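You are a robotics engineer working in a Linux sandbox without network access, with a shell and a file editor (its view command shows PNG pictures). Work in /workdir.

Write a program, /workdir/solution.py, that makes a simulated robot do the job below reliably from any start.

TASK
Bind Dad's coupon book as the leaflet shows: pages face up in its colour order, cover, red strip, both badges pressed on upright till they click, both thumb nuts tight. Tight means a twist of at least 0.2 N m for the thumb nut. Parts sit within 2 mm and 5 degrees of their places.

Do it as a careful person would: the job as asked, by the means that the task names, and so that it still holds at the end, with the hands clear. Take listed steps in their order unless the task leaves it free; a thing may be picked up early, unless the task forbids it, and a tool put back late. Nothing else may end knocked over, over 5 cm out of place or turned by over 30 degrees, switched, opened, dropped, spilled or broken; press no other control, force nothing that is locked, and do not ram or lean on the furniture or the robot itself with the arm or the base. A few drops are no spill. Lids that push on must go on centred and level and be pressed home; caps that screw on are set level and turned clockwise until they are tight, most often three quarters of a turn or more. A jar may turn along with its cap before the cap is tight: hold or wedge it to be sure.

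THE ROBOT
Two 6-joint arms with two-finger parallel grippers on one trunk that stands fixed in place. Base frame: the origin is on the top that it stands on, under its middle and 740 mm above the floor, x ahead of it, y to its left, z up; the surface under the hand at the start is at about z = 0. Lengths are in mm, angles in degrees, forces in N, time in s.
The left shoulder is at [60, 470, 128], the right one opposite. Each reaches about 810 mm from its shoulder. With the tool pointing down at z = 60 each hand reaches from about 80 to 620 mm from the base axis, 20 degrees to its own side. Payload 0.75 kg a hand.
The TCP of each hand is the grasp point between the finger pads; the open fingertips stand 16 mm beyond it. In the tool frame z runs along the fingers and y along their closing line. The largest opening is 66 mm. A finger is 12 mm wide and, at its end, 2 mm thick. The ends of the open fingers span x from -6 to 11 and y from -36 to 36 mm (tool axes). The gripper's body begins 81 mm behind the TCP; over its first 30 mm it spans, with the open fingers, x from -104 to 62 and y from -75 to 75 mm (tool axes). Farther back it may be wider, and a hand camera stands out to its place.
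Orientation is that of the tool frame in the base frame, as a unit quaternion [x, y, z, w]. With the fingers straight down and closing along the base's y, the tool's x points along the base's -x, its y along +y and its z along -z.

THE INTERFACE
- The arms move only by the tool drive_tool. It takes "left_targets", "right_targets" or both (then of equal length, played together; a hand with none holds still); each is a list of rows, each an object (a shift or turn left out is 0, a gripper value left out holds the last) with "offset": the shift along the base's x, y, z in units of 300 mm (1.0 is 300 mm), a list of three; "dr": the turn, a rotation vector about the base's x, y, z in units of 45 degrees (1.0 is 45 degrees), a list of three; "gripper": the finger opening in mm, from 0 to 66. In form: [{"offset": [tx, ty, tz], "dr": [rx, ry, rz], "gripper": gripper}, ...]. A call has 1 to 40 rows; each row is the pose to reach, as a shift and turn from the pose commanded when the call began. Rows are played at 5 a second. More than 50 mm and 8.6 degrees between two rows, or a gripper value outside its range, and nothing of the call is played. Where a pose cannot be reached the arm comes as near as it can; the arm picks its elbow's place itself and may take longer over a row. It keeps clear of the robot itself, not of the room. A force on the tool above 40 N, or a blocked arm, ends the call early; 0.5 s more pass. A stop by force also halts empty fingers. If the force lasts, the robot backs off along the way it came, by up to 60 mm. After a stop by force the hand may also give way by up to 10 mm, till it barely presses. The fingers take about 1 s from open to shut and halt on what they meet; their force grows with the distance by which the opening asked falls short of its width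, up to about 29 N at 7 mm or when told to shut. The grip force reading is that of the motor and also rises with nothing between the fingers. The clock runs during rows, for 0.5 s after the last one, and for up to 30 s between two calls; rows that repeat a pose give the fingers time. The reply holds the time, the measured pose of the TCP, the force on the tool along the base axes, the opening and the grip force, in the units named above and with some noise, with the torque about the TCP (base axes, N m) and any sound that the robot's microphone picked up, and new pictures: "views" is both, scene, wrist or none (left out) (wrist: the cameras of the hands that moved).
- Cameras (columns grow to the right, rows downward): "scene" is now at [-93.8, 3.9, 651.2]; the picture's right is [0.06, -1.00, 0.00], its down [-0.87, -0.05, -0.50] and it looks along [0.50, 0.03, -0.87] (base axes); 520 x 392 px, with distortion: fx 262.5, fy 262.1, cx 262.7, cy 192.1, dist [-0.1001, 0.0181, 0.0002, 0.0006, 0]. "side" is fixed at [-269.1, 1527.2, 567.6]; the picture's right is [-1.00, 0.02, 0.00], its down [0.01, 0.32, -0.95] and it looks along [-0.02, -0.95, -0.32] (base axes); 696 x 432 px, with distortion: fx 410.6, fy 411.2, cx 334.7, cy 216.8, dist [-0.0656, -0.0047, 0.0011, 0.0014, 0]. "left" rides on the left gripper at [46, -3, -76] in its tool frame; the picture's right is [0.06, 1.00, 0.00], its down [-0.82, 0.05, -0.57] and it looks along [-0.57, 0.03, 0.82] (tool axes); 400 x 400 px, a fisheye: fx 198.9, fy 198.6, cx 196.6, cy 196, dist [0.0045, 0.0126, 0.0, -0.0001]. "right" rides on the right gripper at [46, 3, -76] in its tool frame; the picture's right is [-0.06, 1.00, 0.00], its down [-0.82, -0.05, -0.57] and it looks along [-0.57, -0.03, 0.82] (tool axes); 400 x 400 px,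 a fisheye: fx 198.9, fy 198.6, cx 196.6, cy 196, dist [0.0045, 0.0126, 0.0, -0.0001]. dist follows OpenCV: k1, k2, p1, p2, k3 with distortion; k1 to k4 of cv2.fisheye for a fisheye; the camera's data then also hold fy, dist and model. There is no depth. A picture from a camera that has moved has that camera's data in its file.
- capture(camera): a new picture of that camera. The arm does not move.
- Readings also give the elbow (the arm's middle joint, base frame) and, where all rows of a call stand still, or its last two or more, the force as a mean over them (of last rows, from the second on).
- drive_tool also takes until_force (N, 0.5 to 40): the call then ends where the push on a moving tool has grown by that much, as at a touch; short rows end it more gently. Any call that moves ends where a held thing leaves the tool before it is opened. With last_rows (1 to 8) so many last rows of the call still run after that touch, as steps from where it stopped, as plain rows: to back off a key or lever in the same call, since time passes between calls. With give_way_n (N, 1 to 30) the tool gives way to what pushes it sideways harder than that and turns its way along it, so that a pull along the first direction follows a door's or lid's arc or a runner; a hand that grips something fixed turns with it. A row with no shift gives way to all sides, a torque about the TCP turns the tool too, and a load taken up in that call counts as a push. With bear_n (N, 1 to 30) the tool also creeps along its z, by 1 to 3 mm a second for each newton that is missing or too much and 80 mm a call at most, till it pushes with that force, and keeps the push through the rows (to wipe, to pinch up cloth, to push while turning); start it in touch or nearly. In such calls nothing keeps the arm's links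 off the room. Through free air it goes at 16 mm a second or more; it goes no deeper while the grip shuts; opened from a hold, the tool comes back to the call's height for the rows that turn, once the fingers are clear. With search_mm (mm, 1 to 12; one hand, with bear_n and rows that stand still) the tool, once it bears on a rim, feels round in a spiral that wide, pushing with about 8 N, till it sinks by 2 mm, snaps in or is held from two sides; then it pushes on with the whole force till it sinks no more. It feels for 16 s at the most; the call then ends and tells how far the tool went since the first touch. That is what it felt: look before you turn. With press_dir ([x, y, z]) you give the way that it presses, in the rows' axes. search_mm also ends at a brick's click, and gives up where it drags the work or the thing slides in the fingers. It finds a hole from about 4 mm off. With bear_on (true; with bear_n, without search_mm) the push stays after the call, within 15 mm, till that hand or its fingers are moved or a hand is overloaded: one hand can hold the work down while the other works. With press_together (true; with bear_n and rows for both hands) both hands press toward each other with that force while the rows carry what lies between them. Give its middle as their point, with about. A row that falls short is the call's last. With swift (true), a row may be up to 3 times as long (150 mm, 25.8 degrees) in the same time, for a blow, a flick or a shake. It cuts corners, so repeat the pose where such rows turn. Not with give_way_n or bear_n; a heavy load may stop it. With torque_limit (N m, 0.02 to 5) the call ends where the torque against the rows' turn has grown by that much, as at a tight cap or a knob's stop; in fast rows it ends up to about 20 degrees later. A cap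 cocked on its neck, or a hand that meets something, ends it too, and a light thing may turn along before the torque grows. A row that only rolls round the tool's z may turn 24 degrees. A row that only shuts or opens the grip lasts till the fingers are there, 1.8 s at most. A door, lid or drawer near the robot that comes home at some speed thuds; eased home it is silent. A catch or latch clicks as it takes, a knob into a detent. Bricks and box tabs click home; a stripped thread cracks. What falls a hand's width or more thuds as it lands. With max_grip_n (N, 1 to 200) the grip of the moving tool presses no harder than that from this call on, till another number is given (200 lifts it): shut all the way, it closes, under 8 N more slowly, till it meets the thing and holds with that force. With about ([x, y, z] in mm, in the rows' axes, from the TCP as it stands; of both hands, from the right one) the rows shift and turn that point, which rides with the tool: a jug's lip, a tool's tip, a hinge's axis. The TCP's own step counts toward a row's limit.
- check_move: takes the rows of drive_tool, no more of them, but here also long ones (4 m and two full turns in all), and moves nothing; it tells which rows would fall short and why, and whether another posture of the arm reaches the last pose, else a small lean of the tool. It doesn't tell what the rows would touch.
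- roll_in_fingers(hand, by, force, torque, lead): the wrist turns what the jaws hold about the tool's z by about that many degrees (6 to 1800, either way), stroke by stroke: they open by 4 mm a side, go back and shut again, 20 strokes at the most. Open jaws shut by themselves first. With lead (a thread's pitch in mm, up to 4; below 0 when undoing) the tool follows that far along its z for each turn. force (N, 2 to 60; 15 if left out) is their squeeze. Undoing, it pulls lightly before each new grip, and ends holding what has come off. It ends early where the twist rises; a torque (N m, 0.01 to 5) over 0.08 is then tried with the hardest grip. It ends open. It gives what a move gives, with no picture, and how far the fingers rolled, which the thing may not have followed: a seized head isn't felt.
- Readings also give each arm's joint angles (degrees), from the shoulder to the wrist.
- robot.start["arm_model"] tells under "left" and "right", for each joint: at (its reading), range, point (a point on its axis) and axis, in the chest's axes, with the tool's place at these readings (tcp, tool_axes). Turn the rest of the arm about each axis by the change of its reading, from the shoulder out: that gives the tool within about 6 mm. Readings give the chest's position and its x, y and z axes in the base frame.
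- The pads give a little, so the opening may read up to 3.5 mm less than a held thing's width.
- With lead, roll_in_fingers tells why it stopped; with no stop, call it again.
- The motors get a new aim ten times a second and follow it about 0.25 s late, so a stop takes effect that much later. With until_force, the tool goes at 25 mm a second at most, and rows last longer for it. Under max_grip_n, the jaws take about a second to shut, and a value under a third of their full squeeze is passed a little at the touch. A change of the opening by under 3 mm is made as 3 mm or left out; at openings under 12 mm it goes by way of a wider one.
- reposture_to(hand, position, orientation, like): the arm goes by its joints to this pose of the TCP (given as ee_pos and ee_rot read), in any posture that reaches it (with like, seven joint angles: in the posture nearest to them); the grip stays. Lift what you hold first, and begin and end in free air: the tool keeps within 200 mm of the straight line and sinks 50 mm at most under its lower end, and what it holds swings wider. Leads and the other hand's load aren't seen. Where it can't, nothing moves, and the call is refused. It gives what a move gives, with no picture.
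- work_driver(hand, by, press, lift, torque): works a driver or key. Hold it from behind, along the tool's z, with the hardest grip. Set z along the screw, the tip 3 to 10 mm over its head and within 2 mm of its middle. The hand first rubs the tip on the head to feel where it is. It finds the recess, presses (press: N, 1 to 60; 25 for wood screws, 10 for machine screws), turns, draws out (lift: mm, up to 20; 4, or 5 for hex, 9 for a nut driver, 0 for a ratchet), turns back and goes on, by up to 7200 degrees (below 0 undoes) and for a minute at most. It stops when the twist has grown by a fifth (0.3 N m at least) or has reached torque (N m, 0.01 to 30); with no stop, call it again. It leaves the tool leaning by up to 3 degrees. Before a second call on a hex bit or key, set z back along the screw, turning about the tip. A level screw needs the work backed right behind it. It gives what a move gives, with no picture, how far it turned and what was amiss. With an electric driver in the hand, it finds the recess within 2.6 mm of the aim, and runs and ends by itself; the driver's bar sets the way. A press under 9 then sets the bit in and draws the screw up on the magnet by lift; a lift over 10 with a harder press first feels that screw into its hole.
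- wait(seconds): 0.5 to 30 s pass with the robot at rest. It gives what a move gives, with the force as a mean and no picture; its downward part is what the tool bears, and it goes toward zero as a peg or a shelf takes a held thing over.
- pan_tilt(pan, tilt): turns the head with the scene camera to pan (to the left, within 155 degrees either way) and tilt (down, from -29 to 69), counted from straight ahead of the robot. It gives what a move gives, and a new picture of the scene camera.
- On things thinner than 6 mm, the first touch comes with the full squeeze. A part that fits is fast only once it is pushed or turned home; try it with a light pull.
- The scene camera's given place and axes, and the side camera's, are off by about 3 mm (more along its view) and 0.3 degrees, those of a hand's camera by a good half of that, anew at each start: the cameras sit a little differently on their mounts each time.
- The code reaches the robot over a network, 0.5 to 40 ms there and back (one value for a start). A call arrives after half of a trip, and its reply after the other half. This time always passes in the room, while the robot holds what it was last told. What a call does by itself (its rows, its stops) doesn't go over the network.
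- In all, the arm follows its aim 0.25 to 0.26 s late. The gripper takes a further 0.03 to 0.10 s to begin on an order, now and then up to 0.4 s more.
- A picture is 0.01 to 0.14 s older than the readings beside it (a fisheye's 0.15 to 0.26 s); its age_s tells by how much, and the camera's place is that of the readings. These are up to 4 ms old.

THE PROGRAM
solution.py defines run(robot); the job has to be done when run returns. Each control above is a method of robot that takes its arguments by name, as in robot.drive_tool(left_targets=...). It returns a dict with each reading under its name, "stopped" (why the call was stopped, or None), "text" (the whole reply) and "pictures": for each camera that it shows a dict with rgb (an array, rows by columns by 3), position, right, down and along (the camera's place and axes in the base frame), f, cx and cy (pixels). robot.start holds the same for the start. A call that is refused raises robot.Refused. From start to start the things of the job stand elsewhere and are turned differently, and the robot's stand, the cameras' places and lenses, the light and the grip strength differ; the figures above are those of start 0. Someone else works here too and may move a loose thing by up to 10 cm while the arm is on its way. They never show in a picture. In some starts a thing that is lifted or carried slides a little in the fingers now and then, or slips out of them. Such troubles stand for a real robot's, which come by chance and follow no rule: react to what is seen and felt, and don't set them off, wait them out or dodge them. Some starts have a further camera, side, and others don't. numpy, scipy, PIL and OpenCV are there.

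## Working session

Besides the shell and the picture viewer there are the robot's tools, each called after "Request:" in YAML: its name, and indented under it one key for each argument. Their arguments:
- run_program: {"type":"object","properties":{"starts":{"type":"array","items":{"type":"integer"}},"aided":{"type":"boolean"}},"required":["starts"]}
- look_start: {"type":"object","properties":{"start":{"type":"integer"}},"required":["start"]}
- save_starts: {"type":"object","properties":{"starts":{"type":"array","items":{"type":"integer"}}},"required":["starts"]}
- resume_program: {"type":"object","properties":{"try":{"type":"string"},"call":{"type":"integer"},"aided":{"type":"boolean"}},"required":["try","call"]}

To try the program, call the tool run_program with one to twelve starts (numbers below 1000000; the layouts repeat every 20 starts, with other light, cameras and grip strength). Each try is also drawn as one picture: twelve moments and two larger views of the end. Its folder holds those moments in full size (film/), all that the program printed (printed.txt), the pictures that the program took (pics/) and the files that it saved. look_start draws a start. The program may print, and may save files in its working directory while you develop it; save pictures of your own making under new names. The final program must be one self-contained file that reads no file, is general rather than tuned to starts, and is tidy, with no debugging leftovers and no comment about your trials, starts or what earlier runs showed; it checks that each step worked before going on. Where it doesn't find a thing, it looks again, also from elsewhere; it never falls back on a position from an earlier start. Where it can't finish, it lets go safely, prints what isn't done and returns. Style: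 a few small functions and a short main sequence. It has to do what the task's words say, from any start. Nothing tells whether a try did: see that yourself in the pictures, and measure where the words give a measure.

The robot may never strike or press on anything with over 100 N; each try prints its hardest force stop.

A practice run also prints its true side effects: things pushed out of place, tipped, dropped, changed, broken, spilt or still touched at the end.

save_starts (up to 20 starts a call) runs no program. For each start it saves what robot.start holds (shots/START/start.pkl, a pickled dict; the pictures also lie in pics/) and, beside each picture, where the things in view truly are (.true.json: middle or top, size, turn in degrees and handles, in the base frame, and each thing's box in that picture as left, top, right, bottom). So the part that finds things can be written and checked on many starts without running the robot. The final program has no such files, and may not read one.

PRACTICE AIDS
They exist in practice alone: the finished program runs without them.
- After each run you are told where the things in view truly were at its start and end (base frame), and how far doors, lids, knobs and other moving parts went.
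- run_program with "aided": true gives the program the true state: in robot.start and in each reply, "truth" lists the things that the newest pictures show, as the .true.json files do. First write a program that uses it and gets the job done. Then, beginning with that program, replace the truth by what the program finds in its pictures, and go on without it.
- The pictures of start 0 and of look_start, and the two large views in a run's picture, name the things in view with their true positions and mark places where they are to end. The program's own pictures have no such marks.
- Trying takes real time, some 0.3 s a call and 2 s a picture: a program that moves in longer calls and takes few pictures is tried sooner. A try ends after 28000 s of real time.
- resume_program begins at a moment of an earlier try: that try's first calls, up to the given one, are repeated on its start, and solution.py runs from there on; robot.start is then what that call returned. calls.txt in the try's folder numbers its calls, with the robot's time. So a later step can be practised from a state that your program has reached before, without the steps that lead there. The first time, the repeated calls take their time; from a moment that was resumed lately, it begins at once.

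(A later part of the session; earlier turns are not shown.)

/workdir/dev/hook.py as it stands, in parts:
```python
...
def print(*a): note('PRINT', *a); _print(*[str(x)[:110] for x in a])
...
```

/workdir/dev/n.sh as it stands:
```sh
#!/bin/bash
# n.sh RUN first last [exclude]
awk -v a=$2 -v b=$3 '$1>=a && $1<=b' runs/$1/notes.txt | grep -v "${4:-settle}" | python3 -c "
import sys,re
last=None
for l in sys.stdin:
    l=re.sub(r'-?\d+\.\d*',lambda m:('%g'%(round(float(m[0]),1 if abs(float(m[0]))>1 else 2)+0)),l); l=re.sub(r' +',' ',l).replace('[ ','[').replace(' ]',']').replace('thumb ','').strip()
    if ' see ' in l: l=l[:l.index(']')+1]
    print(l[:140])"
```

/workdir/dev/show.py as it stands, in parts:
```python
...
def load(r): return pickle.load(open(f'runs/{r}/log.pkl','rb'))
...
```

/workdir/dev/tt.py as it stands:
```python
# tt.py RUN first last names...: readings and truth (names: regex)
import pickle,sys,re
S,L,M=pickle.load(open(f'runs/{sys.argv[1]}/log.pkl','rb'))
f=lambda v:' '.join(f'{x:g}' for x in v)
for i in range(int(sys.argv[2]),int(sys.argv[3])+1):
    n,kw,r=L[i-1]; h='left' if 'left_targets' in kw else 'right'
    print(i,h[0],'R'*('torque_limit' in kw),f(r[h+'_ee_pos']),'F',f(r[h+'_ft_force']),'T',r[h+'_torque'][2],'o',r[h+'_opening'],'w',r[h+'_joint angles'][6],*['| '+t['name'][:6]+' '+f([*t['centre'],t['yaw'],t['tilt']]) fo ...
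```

```bash
cd /workdir && python3 - <<'EOF'
import pickle,glob,re,numpy as np
S,L,M=pickle.load(open('runs/029_start29/log.pkl','rb')); last=None
for i,(n,k,r) in enumerate(L[:380]):
    T=[(t['centre'],t['yaw']) for t in r.get('truth',[]) if 'star' in t['name']]
    if T and T!=last and i<365: print(i+1,r['clock'],T,r['left_ee_pos']); last=T
H={}
for f in sorted(glob.glob('runs/029_start*/notes.txt')):
    for l in open(f):
        m=re.match(r'(\d+) +held ([a-z ]+?) ([\d.]+) \[',l)
        if m: H.setdefault(m[2].split()[-1],[]).append((float(m[3]),f[14:16],m[1]))
for k,v in H.items(): print(k,len(v),sorted(v)[:8])
EOF
dev/n.sh 029_start36 44 62 "settle\|see\|facing\|sink"; python3 dev/tt.py 029_start36 46 51 board | cut -c1-150;  dev/n.sh 029_start35 66 77 "settle\|facing\|sink"; dev/n.sh 029_start35 168 184 "settle\|facing\|see"; python3 dev/tt.py 029_start35 172 178 board | cut -c1-150; dev/n.sh 029_start20 648 654
```

```text
1 3.6 [([255.0, 225.0, 11.0], -90.0)] [297.4, 468.0, 232.7]
353 788.8 [([325.0, 294.0, 11.0], -89.0)] [256.9, 230.7, 39.7]
board 12 [(0.89, '29', '48'), (0.9, '24', '48'), (0.9, '35', '48'), (0.93, '34', '49'), (0.94, '20', '49'), (0.94, '22', '49'), (0.94, '37', '48'), (0.95, '33', '49')]
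page 204 [(0.9, '35', '208'), (0.91, '24', '247'), (0.92, '24', '197'), (0.92, '25', '189'), (0.92, '34', '181'), (0.92, '34', '301'), (0.92, '35', '211'), (0.92, '38', '156')]
cover 26 [(0.98, '33', '304'), (0.98, '39', '312'), (0.99, '20', '302'), (0.99, '20', '311'), (0.99, '25', '294'), (0.99, '29', '289'), (0.99, '34', '337'), (0.99, '34', '346')]
strip 24 [(0.93, '20', '338'), (0.95, '33', '356'), (0.97, '24', '502'), (0.97, '34', '380'), (0.98, '25', '327'), (0.98, '25', '334'), (0.98, '34', '385'), (0.98, '35', '354')]
badge 101 [(0.63, '25', '508'), (0.78, '24', '543'), (0.78, '24', '546'), (0.79, '25', '362'), (0.81, '24', '554'), (0.83, '24', '537'), (0.83, '38', '431'), (0.84, '34', '413')]
nut 69 [(0.33, '33', '888'), (0.43, '33', '507'), (0.63, '33', '541'), (0.63, '33', '550'), (0.67, '33', '538'), (0.87, '36', '507'), (0.9, '22', '481'), (0.93, '20', '456')]
46 gripped back board 57 [-0.98 -0.22 4.9 -0.59 -0.41 -179.8]
48 STOPPED stopped in row 8 (left hand): the held thing left the tool; the commanded pose is now the measured one
48 PRINT back board: stopped in row 8 (left hand): the held thing left the tool; the commanded pose is now the measured one
50 ===== back board left 123.5
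60 SEARCH back board 0.87 [252.6 12.3 14 0 0 -9]
46 l  321.6 40.6 16.5 F 1.7 -3.7 6.3 T 0.03 o 57.0 w 41.7 | book b 316 37 23 163 0
47 l  322.7 40.4 39.5 F 1 -1.4 -7 T 0.0 o 57.0 w 41.5 | book b 317 38 46 163 0
48 l  231.9 2.6 80 F 0.2 -1.9 0.8 T -0.01 o 0.0 w 69.8 | book b 251 7 23 172 0
49 l  233.8 0.8 79.8 F -5.1 13.2 -0.9 T -0.03 o 65.9 w 69.9 | book b 251 7 23 172 0
50 l  233.2 -2.8 112.7 F 1.3 -2.3 -5.5 T 0.01 o 65.9 w 70.0 | book b 251 7 23 172 0
51 l  232.9 -38.6 143.1 F -6 17.4 -4.9 T 0.04 o 65.9 w -19.3 | book b 251 7 23 172 0
67 see red page 1 0.97 [340.9 272.9 21.5 0 -0.09 -89]
67 see red page 1 0.97 [340.9 272.9 21.5 0 -0.09 -89]
72 gripped red page 56.9 [1.4 -0.09 9.2 -0.12 0.06 0.14]
75 held red page 0.94 [1.7 0.31 10.3 0.16 -0.08 0.17]
75 see back board -0.22 0.95 [225.2 -20.8 7.7 0.01 0.06 179.8]
75 see back board -0.22 0.95 [225.2 -20.8 7.7 0.01 0.06 179.8]
75 PRINT red page: the book has moved
77 held red page 0.97 [1.6 0.34 10.2 0.39 -0.35 0.16]
168 held yellow page 0.95 [0.85 0.34 8.9 0.06 0.16 179.8]
171 sink 8.9 -0.13 3.4
173 held yellow page 0.95 [0.74 0.26 8.9 -0.12 0.17 179.8]
173 PROBE yellow page -7 [0.35 0.35 -7 0.2 -0.04 -0.17]
173 sink 18.6 0.38 4
174 sink 5.3 1.1 4.4
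176 STOPPED stopped in row 1 (right hand): the force on the tool passed its limit at 40 N (the readings are from after the stop); the comman
176 PRINT yellow page: stopped in row 1 (right hand): the force on the tool passed its limit at 40 N (the readings are from after the stop);
176 ===== yellow page right 399.4
180 measured yellow page 0.97 [234.4 -19.7 17.8] -178.7 [0.45 -0.13]
180 SEATED? yellow page [-0.06 1.5 0.07 0 0 1.9]
180 SEATED? yellow page [-0.06 1.5 0.07 0 0 1.9]
180 LIFT yellow page 0.07 [-0.06 1.5 0.07 0 0 1.9]
180 CHECKPOINT 4
180 ===== green page left 342.5
172 r  239.3 -15.9 46.4 F 1.7 2.8 4.4 T 0.04 o 56.9 w 69.9 | book b 233 -22 23 180 0
173 r  239.3 -15.9 46.4 F 0.8 2.3 4 T 0.01 o 56.9 w 69.9 | book b 233 -22 23 180 0
174 r  239.2 -16 33.1 F 0.6 1.9 4.4 T -0.05 o 56.9 w 69.9 | book b 233 -21 23 180 0
175 r  239.2 -16 29.1 F 0.5 1.5 8.2 T -0.08 o 56.9 w 69.9 | book b 233 -21 23 180 0
176 r  239.1 -16 30.1 F -1.4 -6.2 -0.5 T 0.01 o 63.1 w 70.0 | book b 233 -20 23 -179 0
177 r  243.6 24.2 97.5 F -6.3 -16.6 -2.8 T -0.05 o 66.0 w -18.8 | book b 233 -20 23 -179 0
178 r  243.6 24.2 97.5 F -6.1 -16 -2.9 T -0.01 o 66.0 w -18.8 | book b 233 -20 23 -179 0
648 bear 3 [-0.5, -0.9, 5.8] [201.3 -19.1 42.7]
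653 see second nut 1 0.96 [201.7 -17.6 53.7 0.01 0 -3.4]
653 see second nut 1 0.96 [201.6 -17.6 53.8 0.01 0 -6.6]
653 PRINT second nut: [202 -18 62] is out of the right arm's reach
653 ===== second nut right 1461.5
```

```bash
cd /workdir && ls runs/029_start38/film | tr '\n' ' '; python3 -c "
import cv2,numpy as np
a=cv2.imread('start0/pics/000_side.png'); b=cv2.imread('start0/pics/000_scene.png'); print(a.shape,b.shape)
cv2.imwrite('v/a.png',np.hstack([cv2.resize(a[90:230,130:290],(800,700),interpolation=cv2.INTER_CUBIC),cv2.resize(b[0:280,80:400],(800,700),interpolation=cv2.INTER_CUBIC)]))"
```

```text
00_0s.png 01_51s.png 02_111s.png 03_186s.png 04_297s.png 05_465s.png 06_762s.png 07_943s.png 08_1160s.png 09_1429s.png 10_1762s.png 11_2103s.png (432, 696, 3) (392, 520, 3)
```

View /workdir/v/a.png

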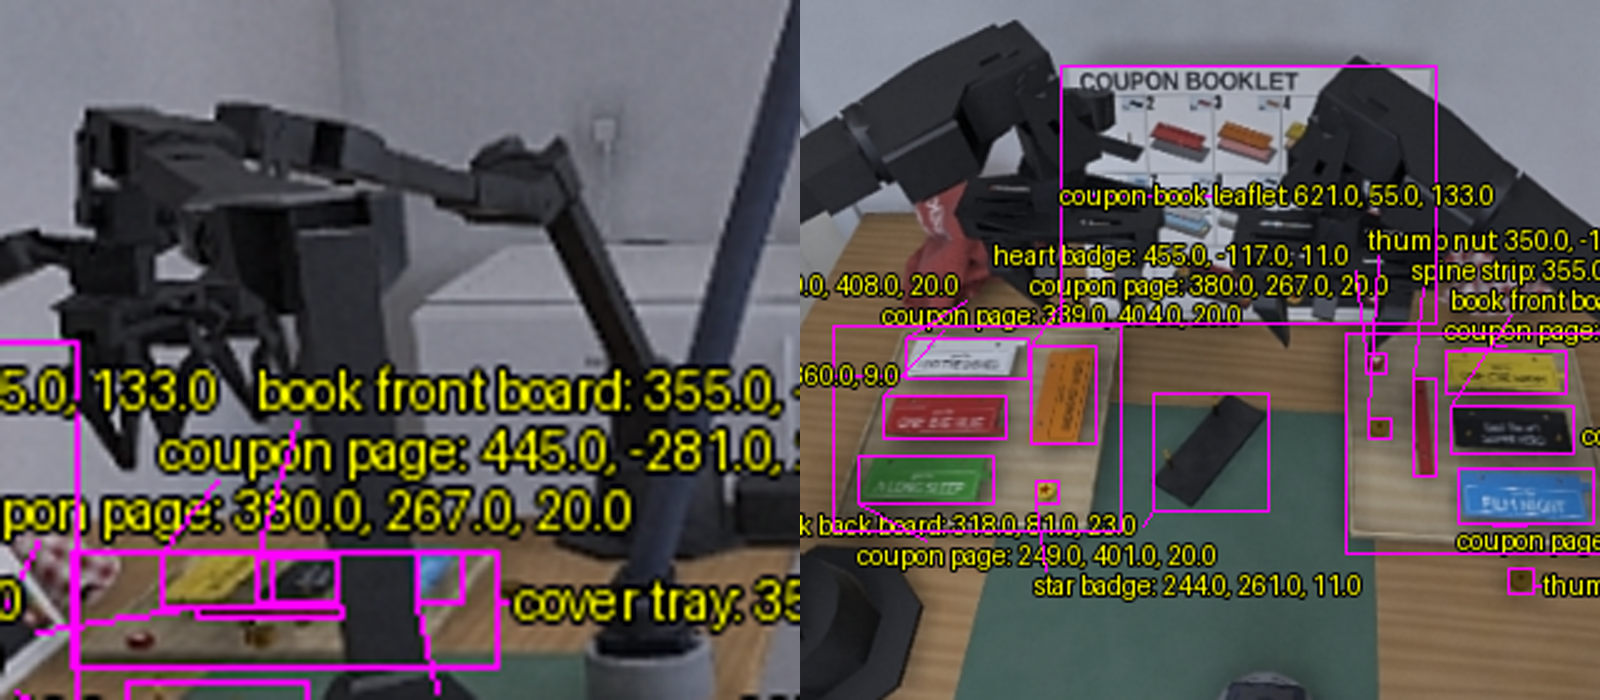

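View /workdir/runs/029_start38/film.png

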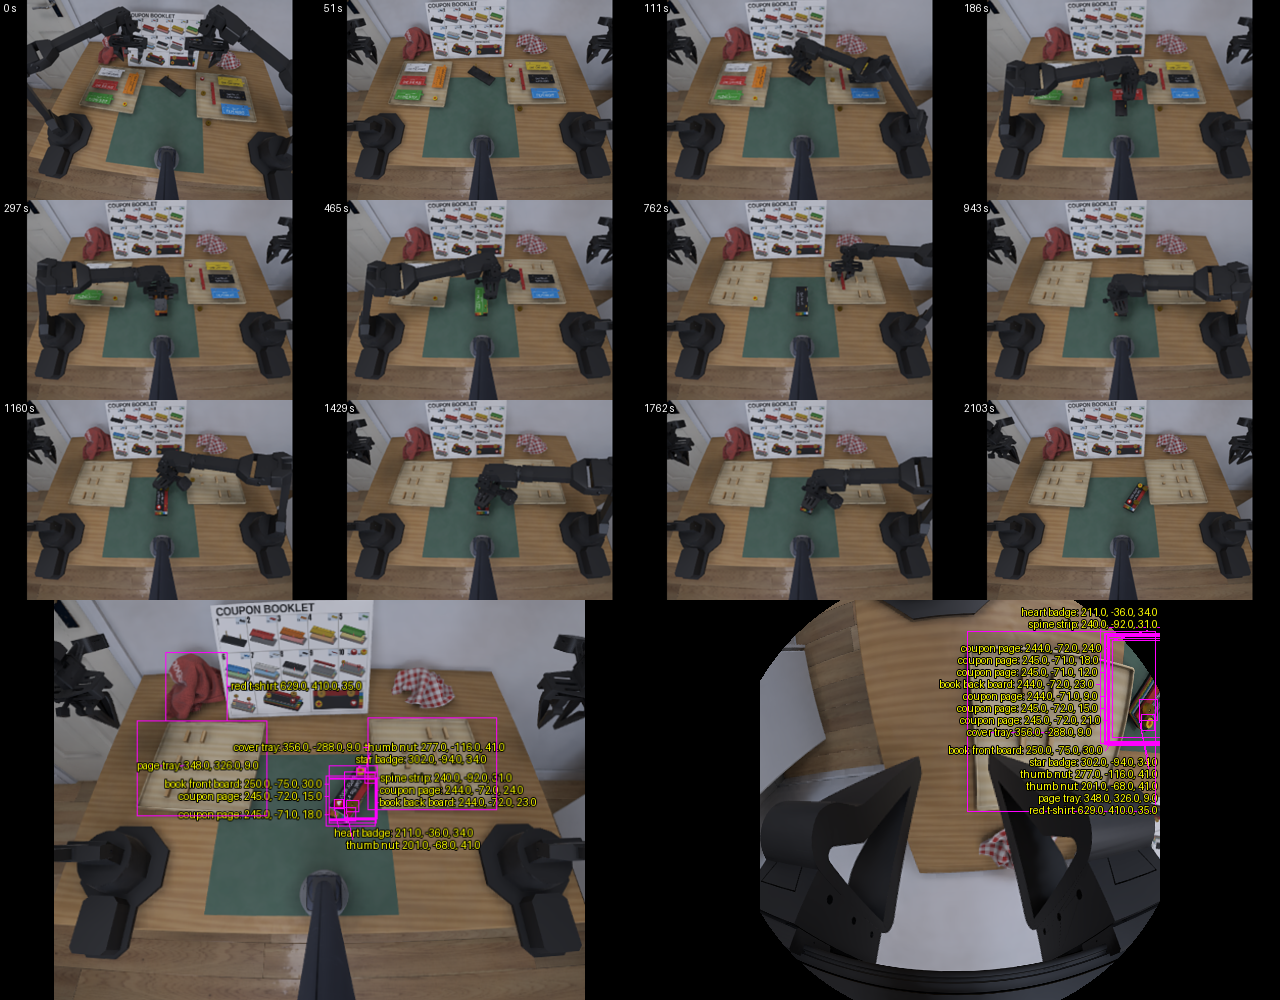

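```bash
cd /workdir && cat src/p1.py src/p3.py
```

```text
"""Bind the coupon book: six pages, cover, strip, two badges and two thumb nuts.

The head camera finds the flat parts. Each arm then works out its own errors from
hand-camera pictures of them, and measures every part again before, while and after
it handles it. Poses are 4x4 matrices in the base frame, in mm and degrees. A part's
pose is that of the middle of its top face, a hand's that of its fingertips, z up.
"""
from contextlib import suppress
from dataclasses import dataclass

import cv2
import numpy as np
from numpy.linalg import inv, norm
from scipy.spatial.transform import Rotation


class Trouble(Exception):
    """A step did not work."""


# ---------------------------------------------------------------- geometry

def pose(six):
    """Pose(s) from a shift and a rotation vector."""
    six = np.array(six, float)
    matrix = np.tile(np.eye(4), six.shape[:-1] + (1, 1))
    matrix[..., :3, :3] = Rotation.from_rotvec(six[..., 3:], degrees=True).as_matrix()
    matrix[..., :3, 3] = six[..., :3]
    return matrix


def at(x=0, y=0, z=0, yaw=0):
    return pose([x, y, z, 0, 0, yaw])


def gap(to, start):
    """Shift and rotation vector that lead from one pose to another."""
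    turn = Rotation.from_matrix((to @ inv(start))[..., :3, :3]).as_rotvec(degrees=True)
    return np.concatenate([to[..., :3, 3] - start[..., :3, 3], turn], -1)


def yaw_of(place):
    return np.degrees(np.arctan2(place[1, 0], place[0, 0]))


def level(place):
    return at(*place[:3, 3], yaw_of(place))


def carry(place, points):
    return np.asarray(points, float) @ place[:3, :3].T + place[:3, 3]


def unit(vectors):
    return vectors / norm(vectors, axis=-1, keepdims=True)


def adjust(errors, values, spread, scales):
    """Robust least squares, for values that are expected within spread of zero."""
    prior = np.asarray(spread, float) ** -2
    for scale in scales:
        now = errors(values)
        slope = np.array([errors(values + step) - now for step in np.eye(len(values)) / 1e3]) * 1e3
        weighted = slope / (1 + (now / scale) ** 2)
        values = values - np.linalg.solve(weighted @ slope.T + np.diag(prior),
                                          weighted @ now + prior * values)
    return values


# ------------------------------------------------------------------- parts

def rectangle(length, width):
    return np.array([(-1, -1), (1, -1), (1, 1), (-1, 1)]) * (length / 2, width / 2)


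def rosette(radii):
    """Polygon with corners at these distances from its middle, the first one along x."""
    angle = np.linspace(0, 2 * np.pi, len(radii), endpoint=False)
    return np.c_[np.cos(angle), np.sin(angle)] * np.array(radii)[:, None]


BADGE, NUT, BORE = rosette([11] * 36), rosette([12.8] * 36), rosette([2.8] * 12)
STAR = rosette([8, 3.3] * 5)
LOBE = np.array([(5.5, 1.5), (6, 3), (5.7, 4.8), (4.7, 6), (3.2, 6.7), (1.6, 6.6), (0, 5.6)])
HEART = np.vstack([(4.1, 0), LOBE, (-5.6, 0), LOBE[::-1] * (1, -1)])
PAGE_ORDER = "red", "orange", "yellow", "green", "blue", "white"
TABLE, TRAY, RACK, STUD_TOP, POST_TOP = 0, 6, 18, 33, 47
POSTS = (-45, 20), (45, 20)


@dataclass(eq=False)
class Part:
    name: str
    colour: str
    outline: np.ndarray
    thickness: float
    rest: float                 # height of what it is laid out on
    seat: np.ndarray            # its place in the book, whose spine is toward y and tabs toward x
    symmetry: float = 180       # the turn after which its shape repeats
    mark: np.ndarray = None     # outline of the emblem or hole of a small part, upright along x
    tint: tuple = None          # how the mark differs from the face in red, green and blue
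    place: np.ndarray = None    # where it was last seen
    clicked: bool = False

    @property
    def width(self):
        return np.ptp(self.outline[:, 1])

    @property
    def small(self):
        return self.mark is not None

    @property
    def travel(self):
        """How far above its seat the part meets the tip of its posts or stud."""
        return (STUD_TOP if "badge" in self.name else POST_TOP) + self.thickness - self.seat[2, 3]

    def lift(self, seat):
        """How far above a seat the part is at its highest hole."""
        holes = [(0, 0, 0)] if self.small else [(x, y - self.seat[1, 3], 0) for x, y in POSTS]
        return carry(self.place, holes)[:, 2].max() - seat[2, 3]

    def askew(self, seat):
        return abs((gap(self.place, seat)[5] + self.symmetry / 2) % self.symmetry - self.symmetry / 2)

    def corners(self, margin=0):
        flat = self.outline + margin * np.sign(self.outline)
        return carry(self.place, np.pad(flat, ((0, 0), (0, 1))))


def make_parts():
    board = Part("back board", "black", rectangle(152, 58), 8, TABLE, at(6, 0, 8))
    leaves = [Part(colour + " page", colour, rectangle(140, 58), 3, RACK, at(z=11 + 3 * index))
              for index, colour in enumerate(PAGE_ORDER)]
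    leaves += [Part("cover", "black", rectangle(140, 58), 3, RACK, at(z=29)),
               Part("strip", "red", rectangle(140, 16), 5, RACK, at(0, 20, 34))]
    badges = [Part("star badge", "yellow", BADGE, 9, TRAY, at(-54, -12, 38, 90), 72, STAR, (1, -1, 0)),
              Part("heart badge", "red", BADGE, 9, TRAY, at(54, -12, 38, 90), 360, HEART, (0, 1, 0))]
    nuts = [Part(name, "brass", NUT, 14, TRAY, at(*post, 48), 1, BORE, (-1, 0, 0))
            for name, post in zip(("first thumb nut", "second thumb nut"), POSTS)]
    return board, leaves, badges, nuts


class Book:
    """The parts that are in place, and those that are not yet."""

    def __init__(self, parts):
        self.bound, self.loose = [], parts
        self.site = at(235, np.mean([part.place[1, 3] for part in parts if not part.small]) / 4, 0, 180)

    @property
    def sheets(self):
        return [part for part in self.bound if not part.small]

    @property
    def fittings(self):
        return [part for part in self.bound if part.small]

    def under(self, part):
        return next(sheet for sheet in self.sheets if sheet.seat[2, 3] == part.seat[2, 3] - part.thickness)

    def seat(self, part, sheet=None):
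        """Where a part belongs, going by where a sheet, or else the top one, was last seen."""
        if not self.bound:
            return self.site @ part.seat
        sheet = sheet or self.sheets[-1]
        return level(sheet.place) @ inv(sheet.seat) @ part.seat


# -------------------------------------------------------------------- arms

REAL_JOINTS = [0, 1, 3, 4, 5, 6]
TIPS = pose([0, 0, 16, 0, 180, 0])                    # the hand's frame in the tool's
DRAG = np.array([0.11, 0.7, 0.5, 0.18, 0.2, 0.2])     # how far friction holds each joint back
RUN_UP = np.array([1.2, -1.8, -1.6, 2, 2, 2])         # the joints' way into an exact stop
FINGER = np.array([(-13, -2, -1), (3, -2, -1), (-13, 4, -1), (-26, 22, 51),
                   (-33, 60, 71), (28, -2, 66), (28, 0, 91), (28, 60, 91)])
# Likely size of an arm's errors: its stand, its joints' zeros, their sag, its camera's mount
ERROR_SPREAD = np.array([[6, 6, 6, 0.5, 0.5, 0.5], [3] * 6, [0.05, 0.3, 0.3, 0.05, 0.2, 0.05],
                         [2, 2, 3, 0.35, 0.25, 0.25]])
CRUISE = 70
STIFFNESS = 0.8     # N for each mm by which the hand is held off its aim


class Arm:
    """One arm with its gripper and camera, and a model of where they truly are."""

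    def __init__(self, robot, hand):
        self.robot, self.hand, self.side = robot, hand, 1 if hand == "left" else -1
        model, chest = robot.start["arm_model"][hand], np.array(robot.start["chest position"])
        self.zero, self.range, points, axes = (np.array(model[key], float)[REAL_JOINTS]
                                               for key in ("at", "range", "point", "axis"))
        self.shoulder = points[1] + chest
        self.rest = at(*self.shoulder[:2], 214) @ at(240)
        self.twists = np.zeros((6, 4, 4))
        self.twists[:, :3, :3] = np.cross(np.eye(3), unit(axes)[:, None])
        self.twists[:, :3, 3] = np.cross(points + chest, unit(axes))
        turn = Rotation.from_matrix(np.transpose(model["tool_axes"]))
        self.home = pose([*(model["tcp"] + chest), *turn.as_rotvec(degrees=True)]) @ TIPS
        self.errors, self.drag, self.lead = np.zeros((4, 6)), np.zeros(6), np.zeros(6)
        self.read(robot.start)
        self.goal, self.aim = self.joints, level(self.place) @ inv(TIPS)
        self.mount = inv(self.place) @ camera_of(robot.start["pictures"][hand])
        self.held = None        # pose of the part in the fingers, in the hand's frame
        self.idling = [0.1]     # torques that the wrist has read while it turned freely
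        self.clicks, self.other = 0, None

    def nominal(self, joints):
        """The hand's pose as the robot reads it."""
        place = np.eye(4)
        for twist, angle in zip(self.twists, np.radians(joints - self.zero).T[..., None, None]):
            place = place @ (np.eye(4) + np.sin(angle) * twist + (1 - np.cos(angle)) * twist @ twist)
        return place @ self.home

    def actual(self, joints):
        """The hand's pose with the arm's errors."""
        stand, zeros, sag, _ = self.errors
        return pose(stand) @ self.nominal(joints + zeros + sag * (80 - joints[..., 2:3]) / 40)

    def solve(self, target, joints, model):
        """The joint angles near the given ones that bring the hand to a pose, or None."""
        for _ in range(30):
            error = gap(target, model(joints + np.eye(7, 6, -1) / 1e3))
            if abs(error[0]).max() < 1e-3:
                return joints
            step = np.linalg.lstsq((error[0] - error[1:]).T * 1e3, error[0], rcond=None)[0]
            joints = joints + step * min(1, 15 / abs(step).max())
        return None

    def posture(self, place):
        """Rough joint angles for a pose with the fingers down."""
        x, y, _ = place[:3, 3] - self.shoulder
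        swing = np.degrees(np.arctan2(-self.side * y, x))
        return np.array([swing, 10, 80, 0, 90, (swing + self.side * yaw_of(place) + 180) % 360 - 180])

    def joints_for(self, place):
        joints = self.solve(place, self.posture(place), self.actual)
        if joints is None or np.any(joints != joints.clip(*(self.range + (4, -4)).T)):
            raise Trouble(f"{place[:3, 3].round()} is out of the {self.hand} arm's reach")
        return joints

    def wrist(self, place):
        """How far anticlockwise of its middle the wrist is at a pose."""
        return self.side * self.posture(place)[5]

    def handiest(self, place):
        """A pose or its half turn, whichever needs less roll of the wrist."""
        return place @ at(yaw=180 * (abs(self.wrist(place)) > 90))

    def read(self, reply):
        self.reply, self.opening = reply, reply[self.hand + "_opening"]
        turn = Rotation.from_quat(reply[self.hand + "_ee_rot"]).as_rotvec(degrees=True)
        coarse = np.array(reply[self.hand + "_joint angles"])[REAL_JOINTS]
        fine = self.solve(pose([*reply[self.hand + "_ee_pos"], *turn]) @ TIPS, coarse, self.nominal)
        self.joints = coarse if fine is None else fine

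    @property
    def place(self):
        return self.actual(self.joints)

    @property
    def push(self):
        return self.reply[self.hand + "_ft_force"][2]

    @property
    def torque(self):
        return self.reply[self.hand + "_torque"][2]

    def camera(self, joints):
        return self.actual(joints) @ self.mount @ pose(self.errors[3])

    def look(self):
        """Take a picture, with the fingers and the lens's rim masked out."""
        self.play([self.goal], views="wrist")
        picture = self.reply["pictures"][self.hand]
        view = View(picture, self.camera(self.joints), np.zeros(picture["rgb"].shape[:2], np.uint8),
                    self.joints)
        cv2.circle(view.clear, (round(picture["cx"]), round(picture["cy"])), 214, 1, -1)
        for side in (1, -1):
            view.hide(carry(self.place, (FINGER + (0, self.opening / 2, 0)) * (1, side, 1)))
        return view

    def look_from(self, place):
        """Take a picture with open fingers from a pose, or from as near to it as the arm reaches."""
        out = (place[:3, 3] - self.shoulder)[:2]
        self.travel(at(*unit(out) * np.clip(norm(out), 170, 600 - place[2, 3] / 2) - out) @ place, gripper=66)
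        return self.look()

    def play(self, path, gripper=None, moving=True, **options):
        """Take the joints along a path, aiming ahead of each by its drag and by its lead."""
        for first in range(0, len(path), 40):
            start, rows = self.aim, []
            for joints in path[first:first + 40]:
                self.drag = np.clip(self.drag + 2 * moving * (joints - self.goal), -DRAG, DRAG)
                self.goal, self.aim = joints, self.nominal(joints + self.drag + self.lead) @ inv(TIPS)
                step = gap(self.aim, start)
                rows.append({"offset": list(step[:3] / 300), "dr": list(step[3:] / 45)})
            if gripper is not None:
                rows[0]["gripper"] = gripper
            self.read(self.robot.drive_tool(**{self.hand + "_targets": rows}, **options))
            heard = str(self.reply.get("heard"))
            self.clicks += heard.count("snap") + heard.count("click") - heard.count("pop")
            if stop := self.reply["stopped"]:
                self.goal, self.aim = self.joints, self.nominal(self.joints) @ inv(TIPS)
                if "torque_limit" in options and "torque" in stop:
                    return
                raise Trouble(stop)

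    def learn(self, share):
        """Allow for this share of the last miss in the moves to come."""
        miss = share * (self.goal - self.joints)
        self.goal, self.lead = self.goal - miss, self.lead + miss

    def line(self, start, target, stride):
        """Joint angles along a straight way of the hand, with the wrist kept in its range."""
        origin, end = self.actual(start)[:3, 3], self.joints_for(target)
        tenths = self.actual(np.linspace(start, end, 11))
        swing = max(*abs(end - start), *norm(gap(tenths[1:], tenths[:-1])[:, 3:], axis=1) * 10)
        count = int(max(norm(target[:3, 3] - origin) / stride, swing / 7)) + 1
        path = []
        for share in np.arange(1, count + 1) / count:
            joints = start + share * (end - start)
            place = self.actual(joints)
            place[:3, 3] = origin + share * (target[:3, 3] - origin)
            path.append(self.solve(place, joints, self.actual))
        return path

    def move(self, *targets, stride=22, **options):
        path = [self.goal]
        for target in targets:
            path += self.line(path[-1], target, stride)
        self.play(path[1:] + path[-1:], **options)

    def rise(self, height, stride=4, **options):
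        """Go straight up, or down if the height is below zero."""
        self.move(at(z=height) @ self.actual(self.goal), stride=stride, **options)

    def travel(self, target, **options):
        """Go to a pose by a way that is above everything on the table."""
        ends = [at(z=CRUISE - place[2, 3]) @ place
                for place in (self.actual(self.goal), target) if place[2, 3] < CRUISE]
        self.move(*ends, target, **options)
        self.learn(0.5)

    def settle(self, target, within):
        """Stop exactly at a pose. Joints that stick make no small steps, so each try has a run-up."""
        self.move(target)
        joints = self.goal
        for attempt in range(12):
            self.play([joints + RUN_UP * share
                       for share in (0.5, 1, 1, 0.6, 0.35, 0.2, 0.1, 0.04, 0, 0, 0)])
            x, y, z, *turn = gap(target, self.place)
            note("   settle", np.array([x, y, z, *turn]))
            if norm([x, y, z / 5, turn[2] * 0.8]) < within * (1 + attempt / 8):
                return
            self.learn(0.4 if attempt else 0.8)
        raise Trouble(f"the {self.hand} hand does not come to rest where it should")

    def sink(self, height):
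        """Go straight down to a height, or until something holds the hand up."""
        lags = []
        while (way := self.place[2, 3] - height) > 1.5:
            lags.append(gap(self.place, self.actual(self.goal))[2])
            note("   sink", way, lags[-1], self.push)
            if lags[-1] > lags[0] + 4.5:
                return
            self.rise(-min(way, 14), 3)

    def bear(self, force):
        """Press straight down with a force, by aiming beyond the touch the way that the joints give."""
        depth = (force - self.push) / STIFFNESS
        heights = self.actual(self.joints + np.eye(7, 6, -1) / 1e3)[:, 2, 3]
        slope = (heights[1:] - heights[0]) * 1e3
        end = self.goal - depth * slope / (slope @ slope)
        self.play(np.linspace(self.goal, end, int(abs(depth) / 4) + 2), moving=False)
        note("   bear", force, self.reply[self.hand + "_ft_force"], self.place[:3, 3])

    def roll(self, angle, stride, **options):
        """Turn the wrist clockwise."""
        end = self.goal - (0, 0, 0, 0, 0, self.side * angle)
        self.play([*np.linspace(self.goal, end, int(abs(angle) / stride) + 2), end], **options)

    def grip(self, opening):
        self.play([self.goal] * 4, gripper=min(opening, 66))

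    @property
    def parked(self):
        return norm(gap(self.place, self.rest)[:3]) < 40

    def park(self):
        if not self.parked:
            self.travel(self.rest)
```

```bash
cd /workdir && cat src/p5.py
```

```text
# ---------------------------------------------------------------- handling

SHEET_IN_HAND = np.array([5, 2, 3, 2, 6, 2])
DISC_IN_HAND = np.array([1.5, 2, 2, 0.3, 0.3, 20])
STACKED = LYING * (1, 1, 0.3, 1, 1, 1)
NUDGES = np.vstack([(0, 0), rosette([0.6] * 3), -rosette([1] * 3), rosette([1.4] * 5)])
RUBS = (4, 0), (-4, 0), (0, 0), (0, 4), (0, -4), (0, 0)
RESTING, TOUCHING, FIRM = 3, 11, 16     # N, as read with the joints' friction
SNUG, TIGHT = 0.12, 0.28                # N m, with a margin over the 0.2 that is asked
WRIST_END = 165


def close_on(arm, part, hand, depth):
    """Grip a part this far below its top, after a last look at where it is."""
    arm.move(hand @ at(z=10), gripper=min(66, part.width + 14))
    before = part.place
    if not sight(arm.look(), part, 10, LYING) or norm(gap(part.place, before)[:2]) > 8:
        raise Trouble(f"the {part.name} has moved")
    arm.settle(at(*gap(part.place, before)[:2], 8) @ hand, 1.2)
    arm.sink(part.place[2, 3] - depth)
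    if arm.push > TOUCHING:
        arm.bear(RESTING)
    arm.held = inv(arm.place) @ part.place
    arm.grip(0)
    note(" gripped", part.name, arm.opening, arm.held)
    if not holds(arm, part):
        raise Trouble(f"the fingers missed the {part.name}")


def holds(arm, part):
    return abs(arm.opening + 1.5 - part.width) < 3


def check_grip(arm, part, spread=None):
    """See how a part sits in the fingers. Gives the view, with the part masked out."""
    view = arm.look()
    if spread is None:
        spread = DISC_IN_HAND if part.small else SHEET_IN_HAND
    share, place = refine(view, part, arm.place @ arm.held, spread)
    note("  held", part.name, share, inv(arm.place) @ place)
    if share > 0.5:
        arm.held = inv(arm.place) @ place
    if arm.opening < 5:
        raise Trouble(f"the {part.name} has slipped out")
    part.place = arm.place @ arm.held
    view.hide(part.corners(1))
    return view


def pick(arm, part, seat):
    """Take a part with the hand turned so that it can reach the seat. A badge's flats are at 15 degrees."""
    turn = min((at(yaw=yaw + 15 * part.small) for yaw in (0, 180)),
               key=lambda turn: max(abs(arm.wrist(place @ turn)) for place in (part.place, seat)))
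    on_rack = abs(part.corners()[:, 2] - part.thickness - RACK).max() < 2.2
    arm.travel(at(z=40) @ part.place @ turn)
    close_on(arm, part, part.place @ turn, 9 if on_rack and not part.small else 6)
    if part.small:
        check_grip(arm, part, LYING)
    arm.rise(25, 6)


def release(arm, part):
    part.place, arm.held = arm.place @ arm.held, None
    arm.grip(part.width + 10)
    arm.rise(30, 6)


def lay(arm, part, place):
    """Set a held part down on the table or a tray."""
    arm.travel(at(z=15) @ place @ inv(arm.held))
    check_grip(arm, part)
    arm.move(at(z=-1) @ place @ inv(arm.held), stride=3)
    release(arm, part)


def sight_seat(arm, part, book):
    """Look past the held part at the book, from across it. Gives the part's seat."""
    top, base = book.sheets[-1], book.under(part)
    arm.travel(arm.handiest(book.seat(top) @ inv(top.seat) @ at(z=66, yaw=90)) @ at(30))
    view = check_grip(arm, part)
    for fitting in book.fittings:
        view.hide(np.vstack([fitting.corners(2), fitting.corners(2) - (0, 0, fitting.thickness)]))
    if not sight(view, top, 20, STACKED):
        raise Trouble("the book has moved")
    if base is not top:
        view.hide(top.corners(3))
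        share, base.place = refine(view, base, book.seat(base), STACKED)
        note("  base", share, gap(base.place, book.seat(base)))
    return book.seat(part, base)


def thread(arm, part, book):
    """Lower the held part until its posts or its stud have entered it."""
    clicks = arm.clicks
    for nudge in NUDGES:
        seat = sight_seat(arm, part, book)
        if part.colour == "brass":
            seat, arm.held = arm.handiest(seat), at(*arm.held[:3, 3])
        hand = seat @ at(*nudge, part.travel) @ inv(arm.held)
        arm.move(at(z=13) @ hand)
        arm.settle(at(z=1.5) @ hand, 0.5)
        arm.sink(hand[2, 3] - 7.5)
        check_grip(arm, part)
        note(" PROBE", part.name, part.lift(seat) - part.travel, gap(part.place, seat @ at(*nudge, part.travel)))
        if arm.clicks > clicks or part.lift(seat) < part.travel - 3 and part.askew(seat) < 3:
            return
        arm.rise(20)
    raise Trouble(f"the {part.name} does not go on")


def press(arm, place, force, rubs=()):
    """Press on a place with the shut fingers, and rub it to and fro. Tells whether it clicked."""
    place, clicks = arm.handiest(level(place)), arm.clicks
    arm.travel(place @ at(z=20), gripper=0)
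    arm.settle(place @ at(z=6), 1.2)
    arm.sink(place[2, 3])
    arm.bear(force)
    arm.move(*(at(*rub) @ arm.actual(arm.goal) for rub in rubs), stride=1.5)
    arm.bear(RESTING)
    arm.rise(30, 6)
    return arm.clicks > clicks


# ------------------------------------------------------------------- steps

def lay_board(arm, board, book):
    """Lay the back board where both hands reach it."""
    lay(arm, board, book.seat(board))


def add_leaf(arm, leaf, book):
    """Thread a leaf and let it go just over the stack."""
    thread(arm, leaf, book)
    arm.sink(book.sheets[-1].place[2, 3] + 1.5)
    release(arm, leaf)
    leaf.place = book.seat(leaf)


def flatten(arm, leaf, book):
    """If a leaf hangs on the posts, rub it down."""
    for attempt in range(6):
        note(" LIFT", leaf.name, leaf.lift(book.seat(leaf)), gap(leaf.place, book.seat(leaf)))
        if leaf.lift(book.seat(leaf)) < 1.6 + 0.3 * attempt:
            return
        press(arm, leaf.place @ at(0, 18 - leaf.seat[1, 3]), TOUCHING, RUBS)
        leaf.place[2, 3] = book.seat(leaf)[2, 3]
        locate(arm, leaf, book)
    raise Trouble(f"the {leaf.name} does not lie flat")


def add_badge(arm, badge, book):
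    """Set a badge upright on its stud, and press it on."""
    clicks = arm.clicks
    thread(arm, badge, book)
    for force in 17, 23, 28:
        if arm.clicks == clicks:
            arm.bear(force)
    arm.bear(RESTING)
    release(arm, badge)
    badge.clicked = arm.clicks > clicks
    note(" PRESSED", badge.clicked)


def click_home(arm, badge, book):
    """Press on a badge that has not clicked yet."""
    for force in 28, 32, 35:
        badge.clicked = badge.clicked or press(arm, badge.place, force)
    if not badge.clicked:
        raise Trouble(f"the {badge.name} does not click")


def add_nut(arm, nut, book):
    """Set a nut on its post and start it on the thread."""
    thread(arm, nut, book)
    arm.sink(book.sheets[-1].place[2, 3] + 3)
    arm.roll(WRIST_END + arm.wrist(arm.place), 15)
    arm.bear(RESTING)
    release(arm, nut)


def take_nut(arm, nut, wrist):
    """Grip a nut on its post with the wrist this far anticlockwise."""
    hand = at(*nut.place[:3, 3])
    close_on(arm, nut, hand @ at(yaw=wrist - arm.wrist(hand)), 7)


def spin(arm, nut):
    """Give a nut one stroke of the wrist, pressing the book down. Tells whether it has met the strip."""
    take_nut(arm, nut, WRIST_END)
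    arm.bear(FIRM)
    arm.roll(2 * WRIST_END, 15, torque_limit=SNUG)
    snug, height = arm.reply["stopped"], nut.place[2, 3]
    note("  rolled", arm.place[:3, 3], arm.reply[arm.hand + "_ft_force"], arm.torque, arm.joints[5])
    if not snug:
        arm.idling.append(arm.torque)
        height -= 0.6
    arm.bear(RESTING)
    release(arm, nut)
    nut.place = at(*nut.place[:2, 3], height)
    return snug


def steady(arm, badge, away):
    """Hold the book down by a badge, with the hand leaning away from the other one."""
    x, y = 1.2 * away + (0, arm.side)
    lean = at(yaw=np.degrees(np.arctan2(y, x))) @ pose([0, 0, 0, 0, 42, 0])
    arm.move(*(at(*badge.place[:3, 3]) @ lean @ at(z=back) for back in (120, 35)), gripper=66)
    arm.learn(0.7)
    if not sight(arm.look(), badge, 25, LEVEL * (1, 1, 1, 5, 5, 1)):
        raise Trouble("the book has moved")
    arm.move(at(z=7) @ at(*badge.place[:3, 3]) @ lean, stride=5, gripper=0)
    arm.sink(badge.place[2, 3] - 15)
    arm.bear(TOUCHING)
    note("  steadied", gap(arm.place, badge.place), arm.joints)


def twist(arm, nut, badge):
    """Twist a nut while the other hand holds the book by the far badge. Tells whether it got tight."""
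    x, y = away = unit(gap(badge.place, nut.place)[:2])
    facing = arm.wrist(at(*nut.place[:3, 3], np.degrees(np.arctan2(-y, -x))))
    take_nut(arm, nut, np.clip(facing + 35, 80 - WRIST_END, WRIST_END))
    try:
        steady(arm.other, badge, away)
        torques = []
        while len(torques) < 16 and sum(torque > TIGHT for torque in torques) < 2:
            arm.roll(5, 3)
            torques.append(arm.torque - np.mean(arm.idling))
        note("  twisted", torques)
        arm.grip(nut.width + 10)
    finally:
        arm.other.move(*(at(z=12) @ arm.other.place @ at(z=back) for back in (0, 100)), stride=10)
        arm.other.park()
    release(arm, nut)
    return torques[-1] > TIGHT


def tighten(arm, nut, book):
    """Spin a nut down onto the strip, then twist it tight."""
    badge = next(part for part in book.fittings if part.seat[0, 3] * nut.seat[0, 3] < 0)
    for _ in range(14):
        if spin(arm, nut):
            locate(arm, badge, book)
            if twist(arm, nut, badge):
                return
    raise Trouble(f"the {nut.name} does not get tight")


def seated(part, book):
    """Whether a part is on its posts or stud, and the right way round."""
    seat = book.seat(part)
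    note(" SEATED?", part.name, gap(part.place, seat))
    entered = part.clicked or part.lift(seat) < part.travel - 2
    return entered and norm(gap(part.place, seat)[:2]) < 7 and part.askew(seat) < 5


def let_go(arm, part, origin):
    """After trouble, lay back what the hand holds in the air, and get clear."""
    with suppress(Trouble):
        if arm.held is not None and holds(arm, part) and (arm.place @ arm.held)[2, 3] - part.thickness > 42:
            lay(arm, part, origin)
    if arm.held is not None:
        release(arm, part)


def fit(arms, part, book, add, fasten):
    """Add a part to the book, see that it sits in its place, and fasten it."""
    origin = part.place
    for _ in range(5):
        arm = min(arms, key=lambda arm: norm(arm.shoulder - part.place[:3, 3]) + 80 * arm.parked)
        note("=====", part.name, arm.hand, arm.reply["clock"])
        try:
            arm.other.park()
            locate(arm, part, book)
            if apart := norm(gap(part.place, book.seat(part) @ inv(part.seat))[:2]) > 90:
                origin = part.place
            if book.bound and (apart or part.small):
                locate_book(arm, book)
            if not (seated(part, book) or part.clicked):
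                pick(arm, part, book.seat(part))
                add(arm, part, book)
                locate(arm, part, book)
            if seated(part, book):
                return fasten and fasten(arm, part, book)
        except Trouble as trouble:
            print(f"{part.name}: {trouble}")
            let_go(arm, part, origin)
    raise Trouble(f"the {part.name} does not get into its place")


def run(robot):
    left, right = arms = Arm(robot, "left"), Arm(robot, "right")
    left.other, right.other = right, left
    board, leaves, badges, nuts = make_parts()
    loose = [board, *leaves, *badges, *nuts]
    try:
        survey(arms, loose)
        book = Book(loose)
        for parts, add, fasten in (([board], lay_board, None), (leaves, add_leaf, flatten),
                                   (badges, add_badge, click_home), (nuts, add_nut, tighten)):
            for part in parts:
                checkpoint(arms, book)
                fit(arms, part, book, add, fasten)
                book.bound.append(loose.pop(0))
        print("The book is bound.")
    except (Trouble, robot.Refused) as trouble:
        print(f"Not done: {', '.join(part.name for part in loose)} ({trouble}).")
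    for arm in arms:
        arm.park()
```

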